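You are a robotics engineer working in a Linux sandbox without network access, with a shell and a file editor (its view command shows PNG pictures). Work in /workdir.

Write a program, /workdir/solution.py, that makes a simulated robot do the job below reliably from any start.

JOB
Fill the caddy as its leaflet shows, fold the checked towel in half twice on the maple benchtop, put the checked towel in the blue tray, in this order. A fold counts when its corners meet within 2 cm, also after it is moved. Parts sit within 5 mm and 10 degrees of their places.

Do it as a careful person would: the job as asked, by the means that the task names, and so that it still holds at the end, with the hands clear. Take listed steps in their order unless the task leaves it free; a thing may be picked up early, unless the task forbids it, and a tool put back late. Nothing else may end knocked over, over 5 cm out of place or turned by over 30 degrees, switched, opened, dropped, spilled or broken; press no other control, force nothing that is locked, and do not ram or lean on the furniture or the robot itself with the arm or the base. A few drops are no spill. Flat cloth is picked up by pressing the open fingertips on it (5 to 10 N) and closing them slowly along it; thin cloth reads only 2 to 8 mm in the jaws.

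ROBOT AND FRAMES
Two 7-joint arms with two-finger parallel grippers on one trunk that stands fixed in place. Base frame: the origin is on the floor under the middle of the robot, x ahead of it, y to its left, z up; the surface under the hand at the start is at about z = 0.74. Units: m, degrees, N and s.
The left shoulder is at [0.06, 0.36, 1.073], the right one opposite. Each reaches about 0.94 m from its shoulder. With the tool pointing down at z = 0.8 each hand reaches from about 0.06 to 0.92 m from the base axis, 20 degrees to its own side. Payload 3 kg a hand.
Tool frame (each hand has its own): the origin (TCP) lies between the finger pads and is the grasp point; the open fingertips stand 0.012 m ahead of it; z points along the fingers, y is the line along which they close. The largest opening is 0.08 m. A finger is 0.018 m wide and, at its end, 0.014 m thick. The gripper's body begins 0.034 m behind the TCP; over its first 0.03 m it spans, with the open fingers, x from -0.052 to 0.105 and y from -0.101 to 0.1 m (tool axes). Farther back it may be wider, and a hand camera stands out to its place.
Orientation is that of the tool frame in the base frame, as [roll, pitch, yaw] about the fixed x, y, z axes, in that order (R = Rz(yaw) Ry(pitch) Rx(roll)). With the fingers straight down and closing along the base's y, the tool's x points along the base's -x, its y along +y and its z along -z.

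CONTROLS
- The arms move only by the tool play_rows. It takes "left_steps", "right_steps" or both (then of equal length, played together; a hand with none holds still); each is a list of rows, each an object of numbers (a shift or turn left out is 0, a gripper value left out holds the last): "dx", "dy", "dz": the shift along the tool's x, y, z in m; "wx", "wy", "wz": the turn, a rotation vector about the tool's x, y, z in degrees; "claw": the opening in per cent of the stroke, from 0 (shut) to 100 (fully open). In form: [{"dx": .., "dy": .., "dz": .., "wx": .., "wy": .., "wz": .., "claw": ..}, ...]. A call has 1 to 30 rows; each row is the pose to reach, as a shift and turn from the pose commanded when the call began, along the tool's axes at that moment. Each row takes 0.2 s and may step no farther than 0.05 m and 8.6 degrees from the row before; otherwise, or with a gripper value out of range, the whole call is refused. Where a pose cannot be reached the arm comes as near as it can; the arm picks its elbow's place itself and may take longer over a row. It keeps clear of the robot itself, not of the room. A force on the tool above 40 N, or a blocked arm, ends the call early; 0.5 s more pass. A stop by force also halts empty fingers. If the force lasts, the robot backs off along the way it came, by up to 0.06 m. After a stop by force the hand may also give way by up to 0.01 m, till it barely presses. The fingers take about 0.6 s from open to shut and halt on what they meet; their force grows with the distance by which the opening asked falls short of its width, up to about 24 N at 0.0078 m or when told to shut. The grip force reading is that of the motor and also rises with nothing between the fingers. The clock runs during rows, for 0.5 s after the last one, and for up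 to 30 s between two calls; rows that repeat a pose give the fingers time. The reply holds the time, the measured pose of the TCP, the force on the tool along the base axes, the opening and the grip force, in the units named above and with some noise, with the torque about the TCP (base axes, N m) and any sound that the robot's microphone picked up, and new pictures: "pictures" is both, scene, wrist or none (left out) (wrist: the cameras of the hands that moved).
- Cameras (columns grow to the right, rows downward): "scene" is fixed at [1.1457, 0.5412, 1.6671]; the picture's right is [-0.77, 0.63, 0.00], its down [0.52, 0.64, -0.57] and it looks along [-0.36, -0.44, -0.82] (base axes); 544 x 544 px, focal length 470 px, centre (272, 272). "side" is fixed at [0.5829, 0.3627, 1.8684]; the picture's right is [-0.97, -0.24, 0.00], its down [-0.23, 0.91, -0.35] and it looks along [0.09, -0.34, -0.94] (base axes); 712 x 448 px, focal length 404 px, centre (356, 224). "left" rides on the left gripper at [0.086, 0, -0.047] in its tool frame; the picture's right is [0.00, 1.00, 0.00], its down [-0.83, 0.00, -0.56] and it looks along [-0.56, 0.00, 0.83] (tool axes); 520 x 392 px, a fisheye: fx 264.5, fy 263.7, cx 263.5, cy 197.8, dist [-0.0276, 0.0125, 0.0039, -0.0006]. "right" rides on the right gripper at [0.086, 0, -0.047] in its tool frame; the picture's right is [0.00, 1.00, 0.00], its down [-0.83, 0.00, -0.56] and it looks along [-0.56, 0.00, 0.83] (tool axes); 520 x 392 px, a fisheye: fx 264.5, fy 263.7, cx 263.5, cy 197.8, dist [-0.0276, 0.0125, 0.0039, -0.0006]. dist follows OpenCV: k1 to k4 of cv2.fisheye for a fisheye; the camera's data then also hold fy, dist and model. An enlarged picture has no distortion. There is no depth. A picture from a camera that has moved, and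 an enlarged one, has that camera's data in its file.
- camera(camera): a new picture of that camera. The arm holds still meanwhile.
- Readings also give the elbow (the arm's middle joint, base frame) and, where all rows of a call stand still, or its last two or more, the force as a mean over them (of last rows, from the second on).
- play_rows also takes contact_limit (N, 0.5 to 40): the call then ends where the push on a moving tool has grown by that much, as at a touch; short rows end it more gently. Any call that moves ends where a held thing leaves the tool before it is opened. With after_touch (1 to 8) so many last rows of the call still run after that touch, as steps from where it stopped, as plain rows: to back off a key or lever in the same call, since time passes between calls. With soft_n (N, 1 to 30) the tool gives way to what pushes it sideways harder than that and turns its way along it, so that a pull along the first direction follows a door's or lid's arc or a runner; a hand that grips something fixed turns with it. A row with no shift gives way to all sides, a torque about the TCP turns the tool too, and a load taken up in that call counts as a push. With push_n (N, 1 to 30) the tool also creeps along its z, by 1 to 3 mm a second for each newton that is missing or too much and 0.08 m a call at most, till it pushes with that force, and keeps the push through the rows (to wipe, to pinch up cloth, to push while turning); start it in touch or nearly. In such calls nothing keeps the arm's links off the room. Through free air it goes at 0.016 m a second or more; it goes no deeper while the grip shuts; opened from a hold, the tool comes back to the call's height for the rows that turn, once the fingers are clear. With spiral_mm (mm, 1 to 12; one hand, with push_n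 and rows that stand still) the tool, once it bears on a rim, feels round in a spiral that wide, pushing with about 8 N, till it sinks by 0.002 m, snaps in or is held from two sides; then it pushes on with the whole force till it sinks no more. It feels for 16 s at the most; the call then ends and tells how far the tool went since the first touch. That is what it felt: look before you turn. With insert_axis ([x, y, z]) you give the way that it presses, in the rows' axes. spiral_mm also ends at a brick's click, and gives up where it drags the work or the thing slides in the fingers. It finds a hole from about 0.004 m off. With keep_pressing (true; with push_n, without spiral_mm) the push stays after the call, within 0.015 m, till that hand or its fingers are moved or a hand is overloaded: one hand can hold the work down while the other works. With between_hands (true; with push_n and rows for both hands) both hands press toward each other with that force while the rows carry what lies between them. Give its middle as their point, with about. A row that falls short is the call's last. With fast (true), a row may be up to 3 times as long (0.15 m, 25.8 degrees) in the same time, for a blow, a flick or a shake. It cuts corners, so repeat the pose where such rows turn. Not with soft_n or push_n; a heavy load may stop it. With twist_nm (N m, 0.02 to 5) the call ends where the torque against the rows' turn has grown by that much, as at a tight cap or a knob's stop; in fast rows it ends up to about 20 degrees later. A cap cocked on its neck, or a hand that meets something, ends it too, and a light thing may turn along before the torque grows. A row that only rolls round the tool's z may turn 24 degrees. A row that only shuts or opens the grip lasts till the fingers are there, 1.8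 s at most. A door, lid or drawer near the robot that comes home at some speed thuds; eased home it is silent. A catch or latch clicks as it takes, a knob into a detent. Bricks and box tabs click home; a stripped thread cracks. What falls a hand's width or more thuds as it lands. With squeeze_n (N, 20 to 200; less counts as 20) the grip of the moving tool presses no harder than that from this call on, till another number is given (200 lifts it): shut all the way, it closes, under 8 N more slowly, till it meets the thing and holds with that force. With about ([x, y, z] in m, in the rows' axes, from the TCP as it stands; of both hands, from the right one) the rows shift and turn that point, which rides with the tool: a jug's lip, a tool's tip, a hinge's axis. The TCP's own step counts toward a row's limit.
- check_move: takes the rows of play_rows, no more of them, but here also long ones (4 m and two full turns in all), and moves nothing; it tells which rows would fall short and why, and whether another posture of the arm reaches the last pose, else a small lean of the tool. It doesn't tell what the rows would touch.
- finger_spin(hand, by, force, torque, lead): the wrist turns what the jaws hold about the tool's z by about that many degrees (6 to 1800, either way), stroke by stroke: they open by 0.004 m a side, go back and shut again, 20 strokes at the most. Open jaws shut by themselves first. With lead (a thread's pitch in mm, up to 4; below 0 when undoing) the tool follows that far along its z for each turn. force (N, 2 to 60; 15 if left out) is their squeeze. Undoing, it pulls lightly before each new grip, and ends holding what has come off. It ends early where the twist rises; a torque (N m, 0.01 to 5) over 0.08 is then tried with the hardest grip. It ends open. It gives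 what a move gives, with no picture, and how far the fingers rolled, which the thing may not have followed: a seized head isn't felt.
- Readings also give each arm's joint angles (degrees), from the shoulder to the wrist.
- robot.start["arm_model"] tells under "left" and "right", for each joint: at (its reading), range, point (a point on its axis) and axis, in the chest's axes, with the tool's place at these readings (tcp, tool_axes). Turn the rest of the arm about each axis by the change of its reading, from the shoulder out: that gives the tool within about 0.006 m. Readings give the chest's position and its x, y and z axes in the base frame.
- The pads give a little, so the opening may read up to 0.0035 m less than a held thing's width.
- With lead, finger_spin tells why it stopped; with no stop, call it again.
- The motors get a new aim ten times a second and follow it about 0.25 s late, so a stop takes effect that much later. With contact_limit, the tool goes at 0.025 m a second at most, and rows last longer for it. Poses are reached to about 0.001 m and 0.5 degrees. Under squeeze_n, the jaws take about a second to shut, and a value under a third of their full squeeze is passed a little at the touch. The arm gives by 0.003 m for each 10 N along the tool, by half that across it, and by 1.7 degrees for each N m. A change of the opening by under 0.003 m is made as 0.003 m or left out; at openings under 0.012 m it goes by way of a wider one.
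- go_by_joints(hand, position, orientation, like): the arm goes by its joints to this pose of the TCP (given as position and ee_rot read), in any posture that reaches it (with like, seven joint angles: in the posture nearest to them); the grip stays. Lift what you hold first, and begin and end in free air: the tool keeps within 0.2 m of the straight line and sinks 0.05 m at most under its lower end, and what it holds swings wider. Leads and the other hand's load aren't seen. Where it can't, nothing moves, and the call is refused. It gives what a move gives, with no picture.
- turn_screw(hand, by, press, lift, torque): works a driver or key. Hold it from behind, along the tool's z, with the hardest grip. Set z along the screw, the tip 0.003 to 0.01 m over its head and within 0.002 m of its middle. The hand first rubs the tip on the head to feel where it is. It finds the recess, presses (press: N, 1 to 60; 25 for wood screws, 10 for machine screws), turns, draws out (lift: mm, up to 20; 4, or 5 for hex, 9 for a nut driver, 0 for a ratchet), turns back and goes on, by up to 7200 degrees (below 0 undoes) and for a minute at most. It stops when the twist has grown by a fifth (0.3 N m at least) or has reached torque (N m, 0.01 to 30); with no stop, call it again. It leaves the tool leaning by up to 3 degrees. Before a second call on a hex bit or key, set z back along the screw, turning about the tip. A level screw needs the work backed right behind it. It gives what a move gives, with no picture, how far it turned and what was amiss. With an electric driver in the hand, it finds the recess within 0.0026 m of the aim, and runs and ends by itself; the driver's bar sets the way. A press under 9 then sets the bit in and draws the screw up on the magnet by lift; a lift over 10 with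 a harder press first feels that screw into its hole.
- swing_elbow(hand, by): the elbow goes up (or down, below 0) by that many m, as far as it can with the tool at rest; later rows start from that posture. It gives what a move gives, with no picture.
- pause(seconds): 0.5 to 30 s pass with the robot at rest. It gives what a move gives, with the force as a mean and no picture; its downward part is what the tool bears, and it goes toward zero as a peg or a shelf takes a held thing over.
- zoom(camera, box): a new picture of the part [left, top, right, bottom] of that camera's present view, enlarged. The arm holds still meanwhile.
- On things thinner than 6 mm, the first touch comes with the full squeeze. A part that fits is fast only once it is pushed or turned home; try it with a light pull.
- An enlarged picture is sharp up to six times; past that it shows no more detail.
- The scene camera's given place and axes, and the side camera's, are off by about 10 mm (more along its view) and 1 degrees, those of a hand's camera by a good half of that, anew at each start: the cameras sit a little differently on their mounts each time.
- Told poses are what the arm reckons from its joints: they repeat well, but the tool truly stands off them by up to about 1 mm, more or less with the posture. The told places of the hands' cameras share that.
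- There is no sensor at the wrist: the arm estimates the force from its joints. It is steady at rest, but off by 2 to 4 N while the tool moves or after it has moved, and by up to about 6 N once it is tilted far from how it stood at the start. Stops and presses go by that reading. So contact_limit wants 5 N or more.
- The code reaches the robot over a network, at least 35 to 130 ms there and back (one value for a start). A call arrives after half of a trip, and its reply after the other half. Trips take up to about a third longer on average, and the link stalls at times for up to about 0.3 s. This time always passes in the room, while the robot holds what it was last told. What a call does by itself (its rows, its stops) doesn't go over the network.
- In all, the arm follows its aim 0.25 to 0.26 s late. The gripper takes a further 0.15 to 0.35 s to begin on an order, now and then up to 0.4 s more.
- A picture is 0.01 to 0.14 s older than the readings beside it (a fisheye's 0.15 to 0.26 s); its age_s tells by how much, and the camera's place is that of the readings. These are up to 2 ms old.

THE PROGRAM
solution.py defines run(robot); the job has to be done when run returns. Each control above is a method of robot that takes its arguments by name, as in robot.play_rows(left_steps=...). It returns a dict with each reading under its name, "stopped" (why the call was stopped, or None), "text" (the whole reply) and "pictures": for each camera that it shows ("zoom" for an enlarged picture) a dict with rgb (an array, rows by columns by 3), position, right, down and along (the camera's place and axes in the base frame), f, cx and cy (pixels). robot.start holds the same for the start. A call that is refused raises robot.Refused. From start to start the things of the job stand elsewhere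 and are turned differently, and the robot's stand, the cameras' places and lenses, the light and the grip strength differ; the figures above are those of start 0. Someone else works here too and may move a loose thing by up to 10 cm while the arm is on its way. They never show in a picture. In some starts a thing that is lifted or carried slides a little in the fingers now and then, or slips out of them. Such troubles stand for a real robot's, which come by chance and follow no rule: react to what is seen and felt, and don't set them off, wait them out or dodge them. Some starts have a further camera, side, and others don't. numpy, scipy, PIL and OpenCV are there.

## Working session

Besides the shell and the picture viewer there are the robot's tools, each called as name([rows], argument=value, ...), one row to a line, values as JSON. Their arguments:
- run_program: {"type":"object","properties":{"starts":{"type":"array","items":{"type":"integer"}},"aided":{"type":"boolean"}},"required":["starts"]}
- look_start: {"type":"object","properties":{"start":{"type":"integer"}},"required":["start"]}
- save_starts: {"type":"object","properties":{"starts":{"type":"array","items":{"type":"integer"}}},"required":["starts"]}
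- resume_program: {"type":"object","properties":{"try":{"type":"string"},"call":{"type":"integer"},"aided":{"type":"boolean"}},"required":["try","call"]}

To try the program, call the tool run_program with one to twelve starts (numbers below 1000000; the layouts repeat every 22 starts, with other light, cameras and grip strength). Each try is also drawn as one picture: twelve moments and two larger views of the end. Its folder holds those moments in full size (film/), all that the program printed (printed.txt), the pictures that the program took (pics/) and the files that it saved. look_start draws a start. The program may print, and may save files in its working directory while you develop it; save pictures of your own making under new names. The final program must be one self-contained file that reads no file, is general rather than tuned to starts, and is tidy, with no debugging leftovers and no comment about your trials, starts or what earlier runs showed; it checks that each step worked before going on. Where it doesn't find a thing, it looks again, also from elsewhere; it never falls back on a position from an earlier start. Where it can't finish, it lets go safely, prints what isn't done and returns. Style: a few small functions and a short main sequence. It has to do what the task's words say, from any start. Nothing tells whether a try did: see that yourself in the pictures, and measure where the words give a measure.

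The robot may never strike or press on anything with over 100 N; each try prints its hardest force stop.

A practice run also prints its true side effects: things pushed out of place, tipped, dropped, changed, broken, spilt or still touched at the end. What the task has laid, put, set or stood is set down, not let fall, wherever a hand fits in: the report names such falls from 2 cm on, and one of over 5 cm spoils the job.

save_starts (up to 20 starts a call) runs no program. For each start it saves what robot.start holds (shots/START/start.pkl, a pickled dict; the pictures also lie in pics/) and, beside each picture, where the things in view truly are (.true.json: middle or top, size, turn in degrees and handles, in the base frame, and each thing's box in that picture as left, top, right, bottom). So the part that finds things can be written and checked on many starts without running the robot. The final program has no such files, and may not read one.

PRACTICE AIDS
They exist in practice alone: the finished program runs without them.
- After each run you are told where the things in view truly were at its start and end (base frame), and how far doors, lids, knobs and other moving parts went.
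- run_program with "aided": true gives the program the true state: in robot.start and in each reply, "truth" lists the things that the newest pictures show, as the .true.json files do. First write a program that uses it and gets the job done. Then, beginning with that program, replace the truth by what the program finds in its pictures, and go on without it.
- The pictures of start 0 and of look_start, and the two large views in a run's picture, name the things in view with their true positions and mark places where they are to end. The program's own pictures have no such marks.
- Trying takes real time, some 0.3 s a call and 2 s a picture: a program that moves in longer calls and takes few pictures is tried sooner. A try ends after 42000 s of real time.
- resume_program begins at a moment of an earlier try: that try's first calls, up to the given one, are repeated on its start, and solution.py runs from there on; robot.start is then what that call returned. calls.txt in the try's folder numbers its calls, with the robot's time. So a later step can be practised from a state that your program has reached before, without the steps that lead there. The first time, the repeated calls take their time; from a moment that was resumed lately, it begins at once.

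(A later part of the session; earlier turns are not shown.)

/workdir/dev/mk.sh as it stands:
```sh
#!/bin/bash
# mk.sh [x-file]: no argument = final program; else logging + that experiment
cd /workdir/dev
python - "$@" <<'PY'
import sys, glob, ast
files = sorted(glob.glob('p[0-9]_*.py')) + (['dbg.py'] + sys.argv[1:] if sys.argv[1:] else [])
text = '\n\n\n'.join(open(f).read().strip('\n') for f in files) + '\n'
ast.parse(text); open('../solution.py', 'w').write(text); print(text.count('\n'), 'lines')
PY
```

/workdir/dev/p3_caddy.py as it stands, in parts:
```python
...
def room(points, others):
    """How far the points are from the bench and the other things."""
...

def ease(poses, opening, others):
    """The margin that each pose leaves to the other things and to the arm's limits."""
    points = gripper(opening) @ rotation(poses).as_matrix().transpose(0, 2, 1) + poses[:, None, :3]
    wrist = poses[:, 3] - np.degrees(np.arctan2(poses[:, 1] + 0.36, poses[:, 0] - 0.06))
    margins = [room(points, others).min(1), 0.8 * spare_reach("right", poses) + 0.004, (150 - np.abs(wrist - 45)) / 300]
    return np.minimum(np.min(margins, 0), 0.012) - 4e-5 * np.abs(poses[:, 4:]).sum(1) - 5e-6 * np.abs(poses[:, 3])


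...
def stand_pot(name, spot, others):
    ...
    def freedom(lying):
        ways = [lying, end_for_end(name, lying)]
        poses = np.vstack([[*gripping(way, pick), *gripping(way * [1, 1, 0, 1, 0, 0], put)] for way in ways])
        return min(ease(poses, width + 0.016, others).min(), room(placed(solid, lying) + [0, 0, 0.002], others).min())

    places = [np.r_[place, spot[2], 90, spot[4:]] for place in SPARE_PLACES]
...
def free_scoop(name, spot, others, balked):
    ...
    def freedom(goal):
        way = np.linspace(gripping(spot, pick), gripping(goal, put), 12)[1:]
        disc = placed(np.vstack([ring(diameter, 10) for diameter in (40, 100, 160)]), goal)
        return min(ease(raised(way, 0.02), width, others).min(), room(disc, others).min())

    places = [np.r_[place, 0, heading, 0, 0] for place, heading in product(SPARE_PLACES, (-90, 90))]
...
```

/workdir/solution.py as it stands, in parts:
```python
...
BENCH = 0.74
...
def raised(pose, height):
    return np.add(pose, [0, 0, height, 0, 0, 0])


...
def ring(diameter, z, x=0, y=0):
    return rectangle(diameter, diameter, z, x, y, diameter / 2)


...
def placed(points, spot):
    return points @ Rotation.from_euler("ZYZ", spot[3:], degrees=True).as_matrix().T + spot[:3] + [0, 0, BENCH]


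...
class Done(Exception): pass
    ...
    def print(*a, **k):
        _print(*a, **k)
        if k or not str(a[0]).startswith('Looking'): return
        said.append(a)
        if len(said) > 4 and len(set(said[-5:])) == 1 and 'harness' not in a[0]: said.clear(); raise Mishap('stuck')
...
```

run_program(starts=[0,2,9,12,16,19,21], aided=true)

```text
start 0: the program ran to its end; ended at 1454 s after 552 calls; force stops 0; side effects: none; picture: runs/092_start0/film.png
truly, at the start (base frame, m): seasoning caddy middle [0.854, -0.351, 0.753], turned -96.0 degrees; wholegrain mustard pot middle [0.711, -0.284, 0.778], turned -96.0 degrees; cayenne tin middle [0.701, -0.11, 0.779], turned -48.0 degrees; cornstarch shaker middle [0.715, -0.362, 0.783], turned -67.0 degrees; small salt shaker middle [0.79, -0.112, 0.774], turned -52.0 degrees; tablespoon scoop middle [0.592, -0.322, 0.75], turned -74.0 degrees; teaspoon scoop middle [0.576, -0.168, 0.748], turned -74.0 degrees; checked towel middle [0.767, 0.066, 0.745], its own corners [[0.588, 0.21, 0.744], [0.809, 0.107, 0.763], [0.916, -0.11, 0.741], [0.9, 0.207, 0.741]], 65% lying open; maple benchtop top [0.93, 0.0, 0.74], turned -90.0 degrees; linen tray top [0.786, 0.396, 0.744], turned -85.0 degrees; blue tray middle [0.786, 0.396, 0.75], turned -85.0 degrees
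truly, at the end (base frame, m): seasoning caddy middle [0.854, -0.351, 0.753], turned -96.0 degrees; wholegrain mustard pot middle [0.892, -0.265, 0.784], turned -158.0 degrees; cayenne tin middle [0.887, -0.328, 0.785], turned 85.0 degrees; cornstarch shaker middle [0.881, -0.389, 0.789], turned -41.0 degrees; small salt shaker middle [0.875, -0.454, 0.78], turned -4.0 degrees; tablespoon scoop middle [0.821, -0.284, 0.756], turned -98.0 degrees; teaspoon scoop middle [0.809, -0.409, 0.754], turned -94.0 degrees; checked towel middle [0.767, 0.066, 0.745], its own corners [[0.588, 0.21, 0.744], [0.809, 0.107, 0.763], [0.916, -0.11, 0.741], [0.9, 0.207, 0.741]], 65% lying open; maple benchtop top [0.93, 0.0, 0.74], turned -90.0 degrees; linen tray top [0.786, 0.396, 0.744], turned -85.0 degrees; blue tray middle [0.786, 0.396, 0.75], turned -85.0 degrees
Looking again: harness drop.
Looking again: something has slipped out of the jaws.
Looking again: harness drop.
Looking again: harness drop.
Looking again: harness drop.
Looking again: something has slipped out of the jaws.
Looking again: something has slipped out of the jaws.
Looking again: something has slipped out of the jaws.
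Looking again: harness drop.
Looking again: something has slipped out of the jaws.
Looking again: harness drop.
tilts [0, 0, 0, 0, 0, 0]
real 1765 sim 1454.2

start 2: the program ran to its end; ended at 2019 s after 751 calls; force stops 0; side effects: none; picture: runs/092_start2/film.png
truly, at the start (base frame, m): seasoning caddy middle [0.846, -0.319, 0.753], turned -87.0 degrees; wholegrain mustard pot middle [0.698, -0.28, 0.778], turned -85.0 degrees; cayenne tin middle [0.778, -0.135, 0.779], turned -55.0 degrees; cornstarch shaker middle [0.716, -0.409, 0.783], turned -77.0 degrees; small salt shaker middle [0.7, -0.209, 0.774], turned -97.0 degrees; tablespoon scoop middle [0.637, -0.378, 0.75], turned -100.0 degrees; teaspoon scoop middle [0.608, -0.05, 0.748], turned -96.0 degrees; checked towel middle [0.767, 0.066, 0.745], its own corners [[0.588, 0.21, 0.744], [0.809, 0.107, 0.763], [0.916, -0.11, 0.741], [0.9, 0.207, 0.741]], 65% lying open; maple benchtop top [0.93, 0.0, 0.74], turned -90.0 degrees; linen tray top [0.789, 0.417, 0.744], turned -80.0 degrees
truly, at the end (base frame, m): seasoning caddy middle [0.846, -0.319, 0.753], turned -87.0 degrees; wholegrain mustard pot middle [0.873, -0.227, 0.784], turned -40.0 degrees; cayenne tin middle [0.875, -0.293, 0.785], turned 93.0 degrees; cornstarch shaker middle [0.878, -0.354, 0.789], turned -111.0 degrees; small salt shaker middle [0.881, -0.416, 0.78], turned -132.0 degrees; tablespoon scoop middle [0.804, -0.257, 0.756], turned -88.0 degrees; teaspoon scoop middle [0.811, -0.384, 0.754], turned -87.0 degrees; checked towel middle [0.767, 0.066, 0.745], its own corners [[0.588, 0.21, 0.744], [0.809, 0.107, 0.763], [0.917, -0.111, 0.741], [0.9, 0.207, 0.741]], 65% lying open; maple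 benchtop top [0.93, 0.0, 0.74], turned -90.0 degrees; linen tray top [0.789, 0.417, 0.744], turned -80.0 degrees; blue tray middle [0.789, 0.417, 0.75], turned -80.0 degrees
Looking again: harness drop.
Looking again: harness drop.
Looking again: something has slipped out of the jaws.
Looking again: something has slipped out of the jaws.
Looking again: harness drop.
Looking again: harness drop.
Looking again: harness drop.
Looking again: harness drop.
Looking again: the fingers missed the tablespoon.
Looking again: harness drop.
Looking again: the teaspoon is not where it should be.
Looking again: harness drop.
Looking again: harness drop.
tilts [0, 0, 0, 0, 0, 0]
real 2365 sim 2018.5

start 9: the program ran to its end; ended at 565 s after 188 calls; force stops 0; side effects: none; picture: runs/092_start9/film.png
truly, at the start (base frame, m): seasoning caddy middle [0.839, -0.311, 0.753], turned -91.0 degrees; wholegrain mustard pot middle [0.703, -0.288, 0.778], turned -107.0 degrees; cayenne tin middle [0.693, -0.064, 0.779], turned -76.0 degrees; cornstarch shaker middle [0.709, -0.421, 0.783], turned -102.0 degrees; small salt shaker middle [0.765, -0.127, 0.774], turned -98.0 degrees; tablespoon scoop middle [0.631, -0.287, 0.75], turned -84.0 degrees; teaspoon scoop middle [0.583, -0.082, 0.748], turned -78.0 degrees; checked towel middle [0.767, 0.066, 0.745], its own corners [[0.588, 0.21, 0.744], [0.809, 0.107, 0.763], [0.916, -0.11, 0.741], [0.9, 0.207, 0.741]], 65% lying open; maple benchtop top [0.93, 0.0, 0.74], turned -90.0 degrees; linen tray top [0.739, 0.385, 0.744], turned -112.0 degrees
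truly, at the end (base frame, m): seasoning caddy middle [0.839, -0.311, 0.753], turned -91.0 degrees; wholegrain mustard pot middle [0.87, -0.222, 0.784], turned -116.0 degrees; cayenne tin middle [0.621, -0.282, 0.782], turned -180.0 degrees; cornstarch shaker middle [0.709, -0.421, 0.783], turned -102.0 degrees; small salt shaker middle [0.765, -0.127, 0.774], turned -98.0 degrees; tablespoon scoop middle [0.63, -0.286, 0.75], turned -84.0 degrees; teaspoon scoop middle [0.583, -0.082, 0.748], turned -78.0 degrees; checked towel middle [0.767, 0.066, 0.745], its own corners [[0.588, 0.21, 0.744], [0.809, 0.107, 0.763], [0.917, -0.111, 0.741], [0.9, 0.207, 0.741]], 66% lying open; maple benchtop top [0.93, 0.0, 0.74], turned -90.0 degrees; linen tray top [0.739, 0.385, 0.744], turned -112.0 degrees; blue tray middle [0.739, 0.385, 0.75], turned -112.0 degrees
Looking again: harness drop.
Looking again: something is in the way to the mustard pot.
Looking again: harness drop.
Looking again: the right hand fell short.
Looking again: the right hand fell short.
Looking again: the cayenne tin is not where it should be.
Looking again: the cayenne tin is not where it should be.
Looking again: the cayenne tin is not where it should be.
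Looking again: the cayenne tin is not where it should be.
Looking again: the cayenne tin is not where it should be.
FAILED stuck
tilts [0, 90, 0, 0, 0, 0]
real 796 sim 565.0

start 12: the program ran to its end; ended at 1699 s after 620 calls; force stops 0; side effects: none; picture: runs/092_start12/film.png
truly, at the start (base frame, m): seasoning caddy middle [0.841, -0.286, 0.753], turned -84.0 degrees; wholegrain mustard pot middle [0.705, -0.287, 0.778], turned -95.0 degrees; cayenne tin middle [0.663, -0.083, 0.779], turned -65.0 degrees; cornstarch shaker middle [0.688, -0.367, 0.783], turned -100.0 degrees; small salt shaker middle [0.695, -0.195, 0.774], turned -77.0 degrees; tablespoon scoop middle [0.575, -0.206, 0.75], turned -91.0 degrees; teaspoon scoop middle [0.591, -0.087, 0.748], turned -116.0 degrees; checked towel middle [0.767, 0.066, 0.745], its own corners [[0.588, 0.21, 0.744], [0.809, 0.107, 0.763], [0.916, -0.11, 0.741], [0.9, 0.207, 0.741]], 65% lying open; maple benchtop top [0.93, 0.0, 0.74], turned -90.0 degrees; linen tray top [0.806, 0.405, 0.744], turned -85.0 degrees; blue tray middle [0.806, 0.405, 0.75], turned -85.0 degrees
truly, at the end (base frame, m): seasoning caddy middle [0.842, -0.285, 0.753], turned -85.0 degrees; wholegrain mustard pot middle [0.864, -0.193, 0.784], turned -22.0 degrees; cayenne tin middle [0.869, -0.257, 0.785], turned -85.0 degrees; cornstarch shaker middle [0.877, -0.319, 0.789], turned -101.0 degrees; small salt shaker middle [0.881, -0.382, 0.78], turned -45.0 degrees; tablespoon scoop middle [0.796, -0.225, 0.756], turned -86.0 degrees; teaspoon scoop middle [0.736, -0.348, 0.75], turned -26.0 degrees; checked towel middle [0.767, 0.066, 0.745], its own corners [[0.588, 0.21, 0.744], [0.809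, 0.107, 0.763], [0.916, -0.11, 0.741], [0.9, 0.207, 0.741]], 65% lying open; maple benchtop top [0.93, 0.0, 0.74], turned -90.0 degrees; linen tray top [0.806, 0.405, 0.744], turned -85.0 degrees; blue tray middle [0.806, 0.405, 0.75], turned -85.0 degrees
Looking again: something is in the way to the mustard pot.
Looking again: harness drop.
Looking again: harness drop.
Looking again: the right hand fell short.
Looking again: the right hand fell short.
Looking again: the fingers missed the cayenne tin.
Looking again: the right hand fell short.
Looking again: harness drop.
Looking again: something has slipped out of the jaws.
Looking again: harness drop.
Looking again: harness drop.
Looking again: harness drop.
Looking again: harness drop.
FAILED the right hand fell short
tilts [0, 0, 0, 0, 0, 90]
real 1994 sim 1699.3

start 16: the program ran to its end; ended at 1371 s after 526 calls; force stops 0; side effects: none; picture: runs/092_start16/film.png
truly, at the start (base frame, m): seasoning caddy middle [0.857, -0.326, 0.753], turned -75.0 degrees; wholegrain mustard pot middle [0.697, -0.275, 0.778], turned -86.0 degrees; cayenne tin middle [0.673, -0.079, 0.779], turned -98.0 degrees; cornstarch shaker middle [0.681, -0.409, 0.783], turned -89.0 degrees; small salt shaker middle [0.714, -0.198, 0.774], turned -81.0 degrees; tablespoon scoop middle [0.58, -0.286, 0.75], turned -93.0 degrees; teaspoon scoop middle [0.587, -0.128, 0.748], turned -72.0 degrees; checked towel middle [0.767, 0.067, 0.745], its own corners [[0.588, 0.21, 0.744], [0.809, 0.107, 0.763], [0.916, -0.11, 0.741], [0.9, 0.208, 0.741]], 65% lying open; maple benchtop top [0.93, 0.0, 0.74], turned -90.0 degrees; linen tray top [0.806, 0.4, 0.744], turned -111.0 degrees
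truly, at the end (base frame, m): seasoning caddy middle [0.857, -0.326, 0.753], turned -75.0 degrees; wholegrain mustard pot middle [0.862, -0.231, 0.784], turned -115.0 degrees; cayenne tin middle [0.879, -0.293, 0.785], turned -74.0 degrees; cornstarch shaker middle [0.896, -0.354, 0.789], turned -135.0 degrees; small salt shaker middle [0.913, -0.413, 0.78], turned -85.0 degrees; tablespoon scoop middle [0.802, -0.275, 0.756], turned -76.0 degrees; teaspoon scoop middle [0.837, -0.397, 0.754], turned -74.0 degrees; checked towel middle [0.767, 0.067, 0.745], its own corners [[0.588, 0.21, 0.744], [0.809, 0.107, 0.763], [0.916, -0.11, 0.741], [0.9, 0.208, 0.741]], 65% lying open; maple benchtop top [0.93, 0.0, 0.74], turned -90.0 degrees; linen tray top [0.806, 0.4, 0.744], turned -111.0 degrees; blue tray middle [0.806, 0.4, 0.75], turned -111.0 degrees
Looking again: harness drop.
Looking again: harness drop.
Looking again: harness drop.
Looking again: the right hand fell short.
Looking again: harness drop.
Looking again: harness drop.
Looking again: harness drop.
Looking again: harness drop.
Looking again: harness drop.
tilts [0, 0, 0, 0, 0, 0]
real 1643 sim 1370.7

start 19: the program ran to its end; ended at 1502 s after 559 calls; force stops 0; side effects: none; picture: runs/092_start19/film.png
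truly, at the start (base frame, m): seasoning caddy middle [0.85, -0.266, 0.753], turned -93.0 degrees; wholegrain mustard pot middle [0.712, -0.295, 0.778], turned -80.0 degrees; cayenne tin middle [0.715, -0.047, 0.779], turned -79.0 degrees; cornstarch shaker middle [0.774, -0.456, 0.783], turned -119.0 degrees; small salt shaker middle [0.722, -0.211, 0.774], turned -109.0 degrees; tablespoon scoop middle [0.595, -0.321, 0.75], turned -104.0 degrees; teaspoon scoop middle [0.583, -0.145, 0.748], turned -92.0 degrees; checked towel middle [0.767, 0.066, 0.745], its own corners [[0.588, 0.21, 0.744], [0.809, 0.107, 0.763], [0.916, -0.11, 0.741], [0.9, 0.207, 0.741]], 65% lying open; maple benchtop top [0.93, 0.0, 0.74], turned -90.0 degrees; linen tray top [0.731, 0.391, 0.744], turned -117.0 degrees; blue tray middle [0.731, 0.391, 0.75], turned -117.0 degrees
truly, at the end (base frame, m): seasoning caddy middle [0.85, -0.266, 0.753], turned -93.0 degrees; wholegrain mustard pot middle [0.886, -0.178, 0.784], turned -79.0 degrees; cayenne tin middle [0.881, -0.242, 0.785], turned -93.0 degrees; cornstarch shaker middle [0.878, -0.302, 0.789], turned -106.0 degrees; small salt shaker middle [0.874, -0.368, 0.78], turned -142.0 degrees; tablespoon scoop middle [0.814, -0.199, 0.756], turned -94.0 degrees; teaspoon scoop middle [0.807, -0.327, 0.754], turned -93.0 degrees; checked towel middle [0.767, 0.065, 0.744], its own corners [[0.588, 0.21, 0.744], [0.81, 0.106, 0.763], [0.919, -0.114, 0.741], [0.9, 0.207, 0.741]], 67% lying open; maple benchtop top [0.93, 0.0, 0.74], turned -90.0 degrees; linen tray top [0.731, 0.391, 0.744], turned -117.0 degrees; blue tray middle [0.731, 0.391, 0.75], turned -117.0 degrees
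Looking again: harness drop.
Looking again: harness drop.
Looking again: harness drop.
Looking again: harness drop.
Looking again: something has slipped out of the jaws.
Looking again: harness drop.
Looking again: harness drop.
Looking again: harness drop.
Looking again: harness drop.
Looking again: harness drop.
tilts [0, 0, 0, 0, 0, 0]
real 1787 sim 1502.2

start 21: the program ran to its end; ended at 1380 s after 536 calls; force stops 1, the hardest at 41 N; side effects: none; picture: runs/092_start21/film.png
truly, at the start (base frame, m): seasoning caddy middle [0.855, -0.286, 0.753], turned -109.0 degrees; wholegrain mustard pot middle [0.699, -0.292, 0.778], turned -82.0 degrees; cayenne tin middle [0.721, -0.097, 0.779], turned -70.0 degrees; cornstarch shaker middle [0.67, -0.397, 0.783], turned -105.0 degrees; small salt shaker middle [0.631, -0.078, 0.774], turned -85.0 degrees; tablespoon scoop middle [0.594, -0.344, 0.75], turned -107.0 degrees; teaspoon scoop middle [0.64, -0.155, 0.748], turned -91.0 degrees; checked towel middle [0.767, 0.066, 0.745], its own corners [[0.588, 0.21, 0.744], [0.809, 0.107, 0.763], [0.916, -0.11, 0.741], [0.9, 0.207, 0.741]], 65% lying open; maple benchtop top [0.93, 0.0, 0.74], turned -90.0 degrees; linen tray top [0.832, 0.353, 0.744], turned -80.0 degrees; blue tray middle [0.832, 0.353, 0.75], turned -80.0 degrees
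truly, at the end (base frame, m): seasoning caddy middle [0.857, -0.283, 0.753], turned -109.0 degrees; wholegrain mustard pot middle [0.915, -0.207, 0.784], turned 84.0 degrees; cayenne tin middle [0.893, -0.268, 0.785], turned 71.0 degrees; cornstarch shaker middle [0.875, -0.326, 0.789], turned -75.0 degrees; small salt shaker middle [0.853, -0.387, 0.78], turned -71.0 degrees; tablespoon scoop middle [0.84, -0.209, 0.756], turned -109.0 degrees; teaspoon scoop middle [0.8, -0.33, 0.754], turned -108.0 degrees; checked towel middle [0.767, 0.066, 0.745], its own corners [[0.588, 0.21, 0.744], [0.809, 0.107, 0.763], [0.917, -0.112, 0.741], [0.9, 0.207, 0.741]], 65% lying open; maple benchtop top [0.93, 0.0, 0.74], turned -90.0 degrees; linen tray top [0.832, 0.353, 0.744], turned -80.0 degrees; blue tray middle [0.832, 0.353, 0.75], turned -80.0 degrees
Looking again: harness drop.
Looking again: harness drop.
Looking again: harness drop.
Looking again: harness drop.
Looking again: harness drop.
Looking again: harness drop.
Looking again: harness drop.
Looking again: harness drop.
Looking again: harness drop.
tilts [0, 0, 0, 0, 0, 0]
real 1662 sim 1379.6
```

```bash
cd /workdir; grep -E "STATE|plan_move|^   lower|TOPPLE|DROP|!!|find_top |TEXT" runs/092_start9/note.txt | cut -c1-150 | sed -n 1,32p; echo; grep -E "STATE|plan_move|^   lower|TOPPLE|DROP|!!|find_top |TEXT|confirm" runs/092_start12/note.txt | cut -c1-150 | sed -n '1,8p'; echo ...; grep -E "STATE|plan_move|^   lower|TOPPLE|DROP|!!|find_top |TEXT" runs/092_start12/note.txt | grep -B4 -A1 TEXT| cut -c1-150; echo; grep -n -B8 -iE "force.*4[01]|40 N" runs/092_start21/note.txt | cut -c1-170 | tail -12
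```

```text
   STATE mustard pot [ 0.702 -0.288  0.     0.     0.     0.   ] ([0.703, -0.288, 0.778], -107.0, 0)
   plan_move mustard pot [  0.702  -0.288   0.799 -20.     15.      0.   ] [  0.871  -0.221   0.805 -21.309  15.      0.   ]
   lower 0.4 0.0691
   TOPPLE mustard pot 245
   DROP mustard pot topple [  0.693  -0.282   0.821 -35.147  12.018 -59.279]
   STATE mustard pot [ 0.729 -0.228  0.     0.     0.     0.   ] ([0.73, -0.228, 0.778], -105.0, 0)
   plan_move mustard pot [ 0.729 -0.228  0.799  0.    15.     0.   ] [ 0.871 -0.221  0.805 -1.327 15.     0.   ]
   lower 30.1 0.0691
   STATE mustard pot [ 0.708 -0.179  0.     0.     0.     0.   ] ([0.709, -0.18, 0.778], -116.0, 0)
   plan_move mustard pot [ 0.708 -0.179  0.799 10.    15.     0.   ] [ 0.871 -0.221  0.805  8.699 15.     0.   ]
   lower 0.4 0.0691
   lower 5.4 0.053
   STATE cayenne tin [  0.693  -0.063   0.    104.162   0.      0.   ] ([0.693, -0.064, 0.779], -76.0, 0)
   plan_move cayenne tin [  0.693  -0.063   0.809 194.162   5.      0.   ] [ 0.87  -0.285  0.815 -1.129  5.     0.   ]
   lower 0.0 0.0459
   TOPPLE cayenne tin 169
   DROP cayenne tin topple [  0.721  -0.036   0.822 207.586 -47.744 -32.414]
86 ['overlook', 'survey'] TEXT t: 218.3
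90 ['overlook', 'survey'] TEXT t: 223.2
   STATE cayenne tin [  0.706  -0.043   0.021 350.17   90.     90.   ] ([0.745, -0.05, 0.763], -100.0, 91)
   plan_move cayenne tin [ 0.744 -0.05   0.765 -9.83  30.     0.   ] [  0.62   -0.281   0.765 -90.     30.      0.   ]
   lower -0.4 0.0459
   lower 31.1 0.0301
   STATE cayenne tin [ 0.621 -0.264  0.     0.739  0.     0.   ] ([0.621, -0.282, 0.782], -180.0, 90)
   plan_move cayenne tin [ 0.621 -0.264  0.809 90.739  5.     0.   ] [ 0.869 -0.286  0.815 -1.272  5.     0.   ]
   !! confirm the cayenne tin is not where it should be
   STATE cayenne tin [ 0.621 -0.265  0.    -0.887  0.     0.   ] ([0.621, -0.282, 0.782], -180.0, 90)
   plan_move cayenne tin [ 0.621 -0.265  0.809 89.113  5.     0.   ] [ 0.869 -0.286  0.815 -1.276  5.     0.   ]
   !! confirm the cayenne tin is not where it should be
   STATE cayenne tin [ 0.62  -0.265  0.    -1.943  0.     0.   ] ([0.621, -0.282, 0.782], -180.0, 90)
   plan_move cayenne tin [ 0.62  -0.265  0.809 88.057  5.     0.   ] [ 0.869 -0.285  0.815 -1.181  5.     0.   ]
   !! confirm the cayenne tin is not where it should be

   STATE mustard pot [ 0.704 -0.287  0.     0.     0.     0.   ] ([0.705, -0.287, 0.778], -95.0, 0)
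   plan_move mustard pot [ 0.704 -0.287  0.799 40.    10.     0.   ] [ 0.862 -0.194  0.805 25.506 10.     0.   ]
14 look 5 right ['confirm', 'sighted']
   confirm mustard pot 0.93 [-0.2 -0.7  0.   0. ] err [-0.9, -0.5, 0.0] 0.0 0
16 look 6 right ['confirm', 'sighted']
   confirm mustard pot 0.54 [-4.4  2.2  0.   0. ] err [38.7, -33.3, 0.0] 0.0 0
   lower 30.1 0.069
   STATE mustard pot [ 0.66  -0.252  0.     0.     0.     0.   ] ([0.661, -0.252, 0.778], -93.0, 0)
...
   plan_move cayenne tin [  0.662  -0.082   0.809 206.448   5.      0.   ] [ 0.868 -0.258  0.815  5.67   5.     0.   ]
   lower 0.0 0.0456
   TOPPLE cayenne tin 170
   DROP cayenne tin topple [  0.691  -0.064   0.822 215.615 -35.808 -34.582]
132 ['overlook', 'survey'] TEXT t: 372.6
136 ['overlook', 'survey'] TEXT t: 377.2
   STATE cayenne tin [ 0.696 -0.086  0.    93.053  0.     0.   ] ([0.681, -0.088, 0.762], -86.0, 90)
--
   STATE cornstarch shaker [ 0.686 -0.371  0.     0.     0.     0.   ] ([0.687, -0.372, 0.783], -97.0, 0)
   plan_move cornstarch shaker [  0.686  -0.371   0.809 -50.     20.      0.   ] [  0.874  -0.319   0.816 -54.328  20.      0.   ]
   lower 0.4 0.0632
   TOPPLE cornstarch shaker 160
241 ['drop', 'carry'] TEXT t: 677.1
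   lower 5.5 0.0483
--
   lower 8.1 0.0357
   STATE tablespoon [  0.649  -0.226   0.    269.546   0.      0.   ] ([0.65, -0.227, 0.75], -91.0, 0)
   plan_move tablespoon [  0.648  -0.197   0.765 -56.454  14.     -8.   ] [  0.79   -0.198   0.771 -50.341  14.     -8.   ]
   lower 0.9 0.0517
481 ['drop', 'drop'] TEXT t: 1330.4
   DROP tablespoon high [ 0.66  -0.33   0.854 89.9   -1.    60.9  ]
--
   STATE teaspoon [  0.686  -0.302   0.    251.911   0.      0.   ] ([0.687, -0.302, 0.748], -108.0, 0)
   plan_move teaspoon [ 0.681 -0.319  0.76  71.911  0.    10.   ] [ 0.809 -0.368  0.766 95.004  0.    10.   ]
   lower -0.1 0.0282
   DROP teaspoon high [  0.66   -0.331   0.844  90.    -21.472  78.104]
619 ['let_go', 'fill_caddy'] TEXT t: 1698.4
   !! fill_caddy the right hand fell short

541-   locate teaspoon True [  0.753  -0.366   0.    278.479   0.      0.   ] 0.73 err [0.9, 0.1, 0.0] -0.5 0
542-   STATE teaspoon [  0.753  -0.366   0.    278.479   0.      0.   ] ([0.752, -0.366, 0.748], -81.0, 0)
543-   plan_move teaspoon [ 0.755 -0.383  0.76  98.479  0.    10.   ] [ 0.793 -0.348  0.766 71.551  0.    10.   ]
544-509 look 145 right ['confirm', 'sighted']
545-   confirm teaspoon 0.82 [ 0.1 -0.2  0.   0.3] err [1.0, -0.1, 0.0] -0.2 0
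546-511 look 146 right ['confirm', 'sighted']
547-   confirm teaspoon 0.79 [-1.1  2.   0.   0.3] err [-0.1, 1.9, 0.0] 0.1 0
548-   lower 1.9 0.028
549:513 1321.2 ['grip', '_lg'] stopped in row 1 (right hand): the force on the tool passed its limit at 41 N (the readings are from after the 
```

```bash
cd /workdir && python - <<'E'
p='dev/p3_caddy.py'; s=open(p).read()
s=s.replace('''def ease(poses, opening, others):
''','''def clearing(middle, diameter, others):
    """How far the other things keep from a disc on the bench."""
    disc = np.vstack([ring(diameter * share, 10) for share in (0.25, 0.6, 1)])
    return room(disc + [*middle[:2], BENCH], others).min()


def ease(poses, opening, others):
''')
s=s.replace('''        return min(ease(poses, width + 0.016, others).min(), room(placed(solid, lying) + [0, 0, 0.002], others).min())
''','''        return min(ease(poses, width + 0.016, others).min(), 3 * clearing(np.mean(ways, 0), 90, others))
''')
s=s.replace('''        disc = placed(np.vstack([ring(diameter, 10) for diameter in (40, 100, 160)]), goal)
        return min(ease(raised(way, 0.02), width, others).min(), room(disc, others).min())
''','''        return min(ease(raised(way, 0.02), width, others).min(), clearing(goal, 160, others))
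''')
open(p,'w').write(s)
E
python dev/t42.py; python dev/t30.py | cut -c1-120; awk 'length>120' dev/p[0-9]_*.py; dev/mk.sh; python -m pyflakes solution.py
```

```text
mustard pot 12>12 11>8 9>12 12>11 12>12 12>12 12>12 12>12 12>5 12>2 12>12 12>12 0>-2 4>-4 12>12 12>12 12>11 7>3 12>12 12>12 10>11 12>6
cayenne tin 12>12>12 12>12 12>12 12>12 12>12 12>12 12>12>12 12>12 9>3 11>-1 12>1 9>12 12>12>2 12>-1 12>12 12>12 9>12 12>12 12>8 12>12 11>12 12>5
cornstarch shaker 12>12 12>12 12>12 12>12 12>12 12>12 12>12 12>12 12>10 12>12 12>12 12>12 12>12 11 10>12 11 12>12 12>12 12>12 12>12 12>10 12>12
salt shaker 12>12 10>12>12 12>12 12>12 12>12 12>12 12>12 12>12 12>12 9>12 12>12 12>12>12 12>12 12>12 12>12>12 12>12 12>12 12>12 9>12 12>10 12>12 12>10
tablespoon up ledge 12 3 9 5 8 5 12 4 8 6 6 6 8 4 2 12 9 5 12 8
tablespoon side ledge 12 -1 9 11r 11r 11r 11r 11r 11r 6 11r 11r 11r 4 11r 9 11r 11r 12 11r
tablespoon inv ledge 5r 6r 6r 5r 5r 5r 5r 6r 5r 6r 5r 5r 5r 5r 6r 5r 6r 5r 5r 6r
tablespoon side 11r 7r 12r 12r 12r 12r 12r 12r 12r 12 12r 12r 12r 12r 12r 12r 12r 12r 12r 12r
tablespoon inv 11r 10r 12r 7r 12r 12r 12r 12r 12r 12r 11r 12r 12r 12r 12r 12r 12r 12r 12r 12r
teaspoon up ledge 7 3 7 7 7 4 5 3 4 2 7 4 5 4 3 6 4 6 8 5
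teaspoon side ledge 7 -5 3 4r 6r 6r 6r 6r 6r 1 6r 6r 4 4 6r 4 4r 6r 9 5r
teaspoon inv ledge 5r 3r 6r 5r 5r 5r 5r 6r 4r 6r 5r 5r 5 5r 6r 5r 5r 5r 5r 4r
teaspoon side 12r 4 12r 11r 12r 12r 12r 12r 12r 12r 12r 12r 12r 9r 12r 12r 12r 12r 12r 12r
teaspoon inv 12r 9r 12r 9r 12r 12r 12r 12r 12r 12r 12r 12r 12r 12r 12r 12r 12r 12r 12r 12r
1146 lines
python3.13: No module named pyflakes
```

```bash
cd /workdir && cp solution.py dev/clean_093.txt && grep -nE "note\(|TRUTH|truth|open\(|pickle" solution.py; python -c "import runpy; print('run' in runpy.run_path('solution.py'))"
```

```text
True
```

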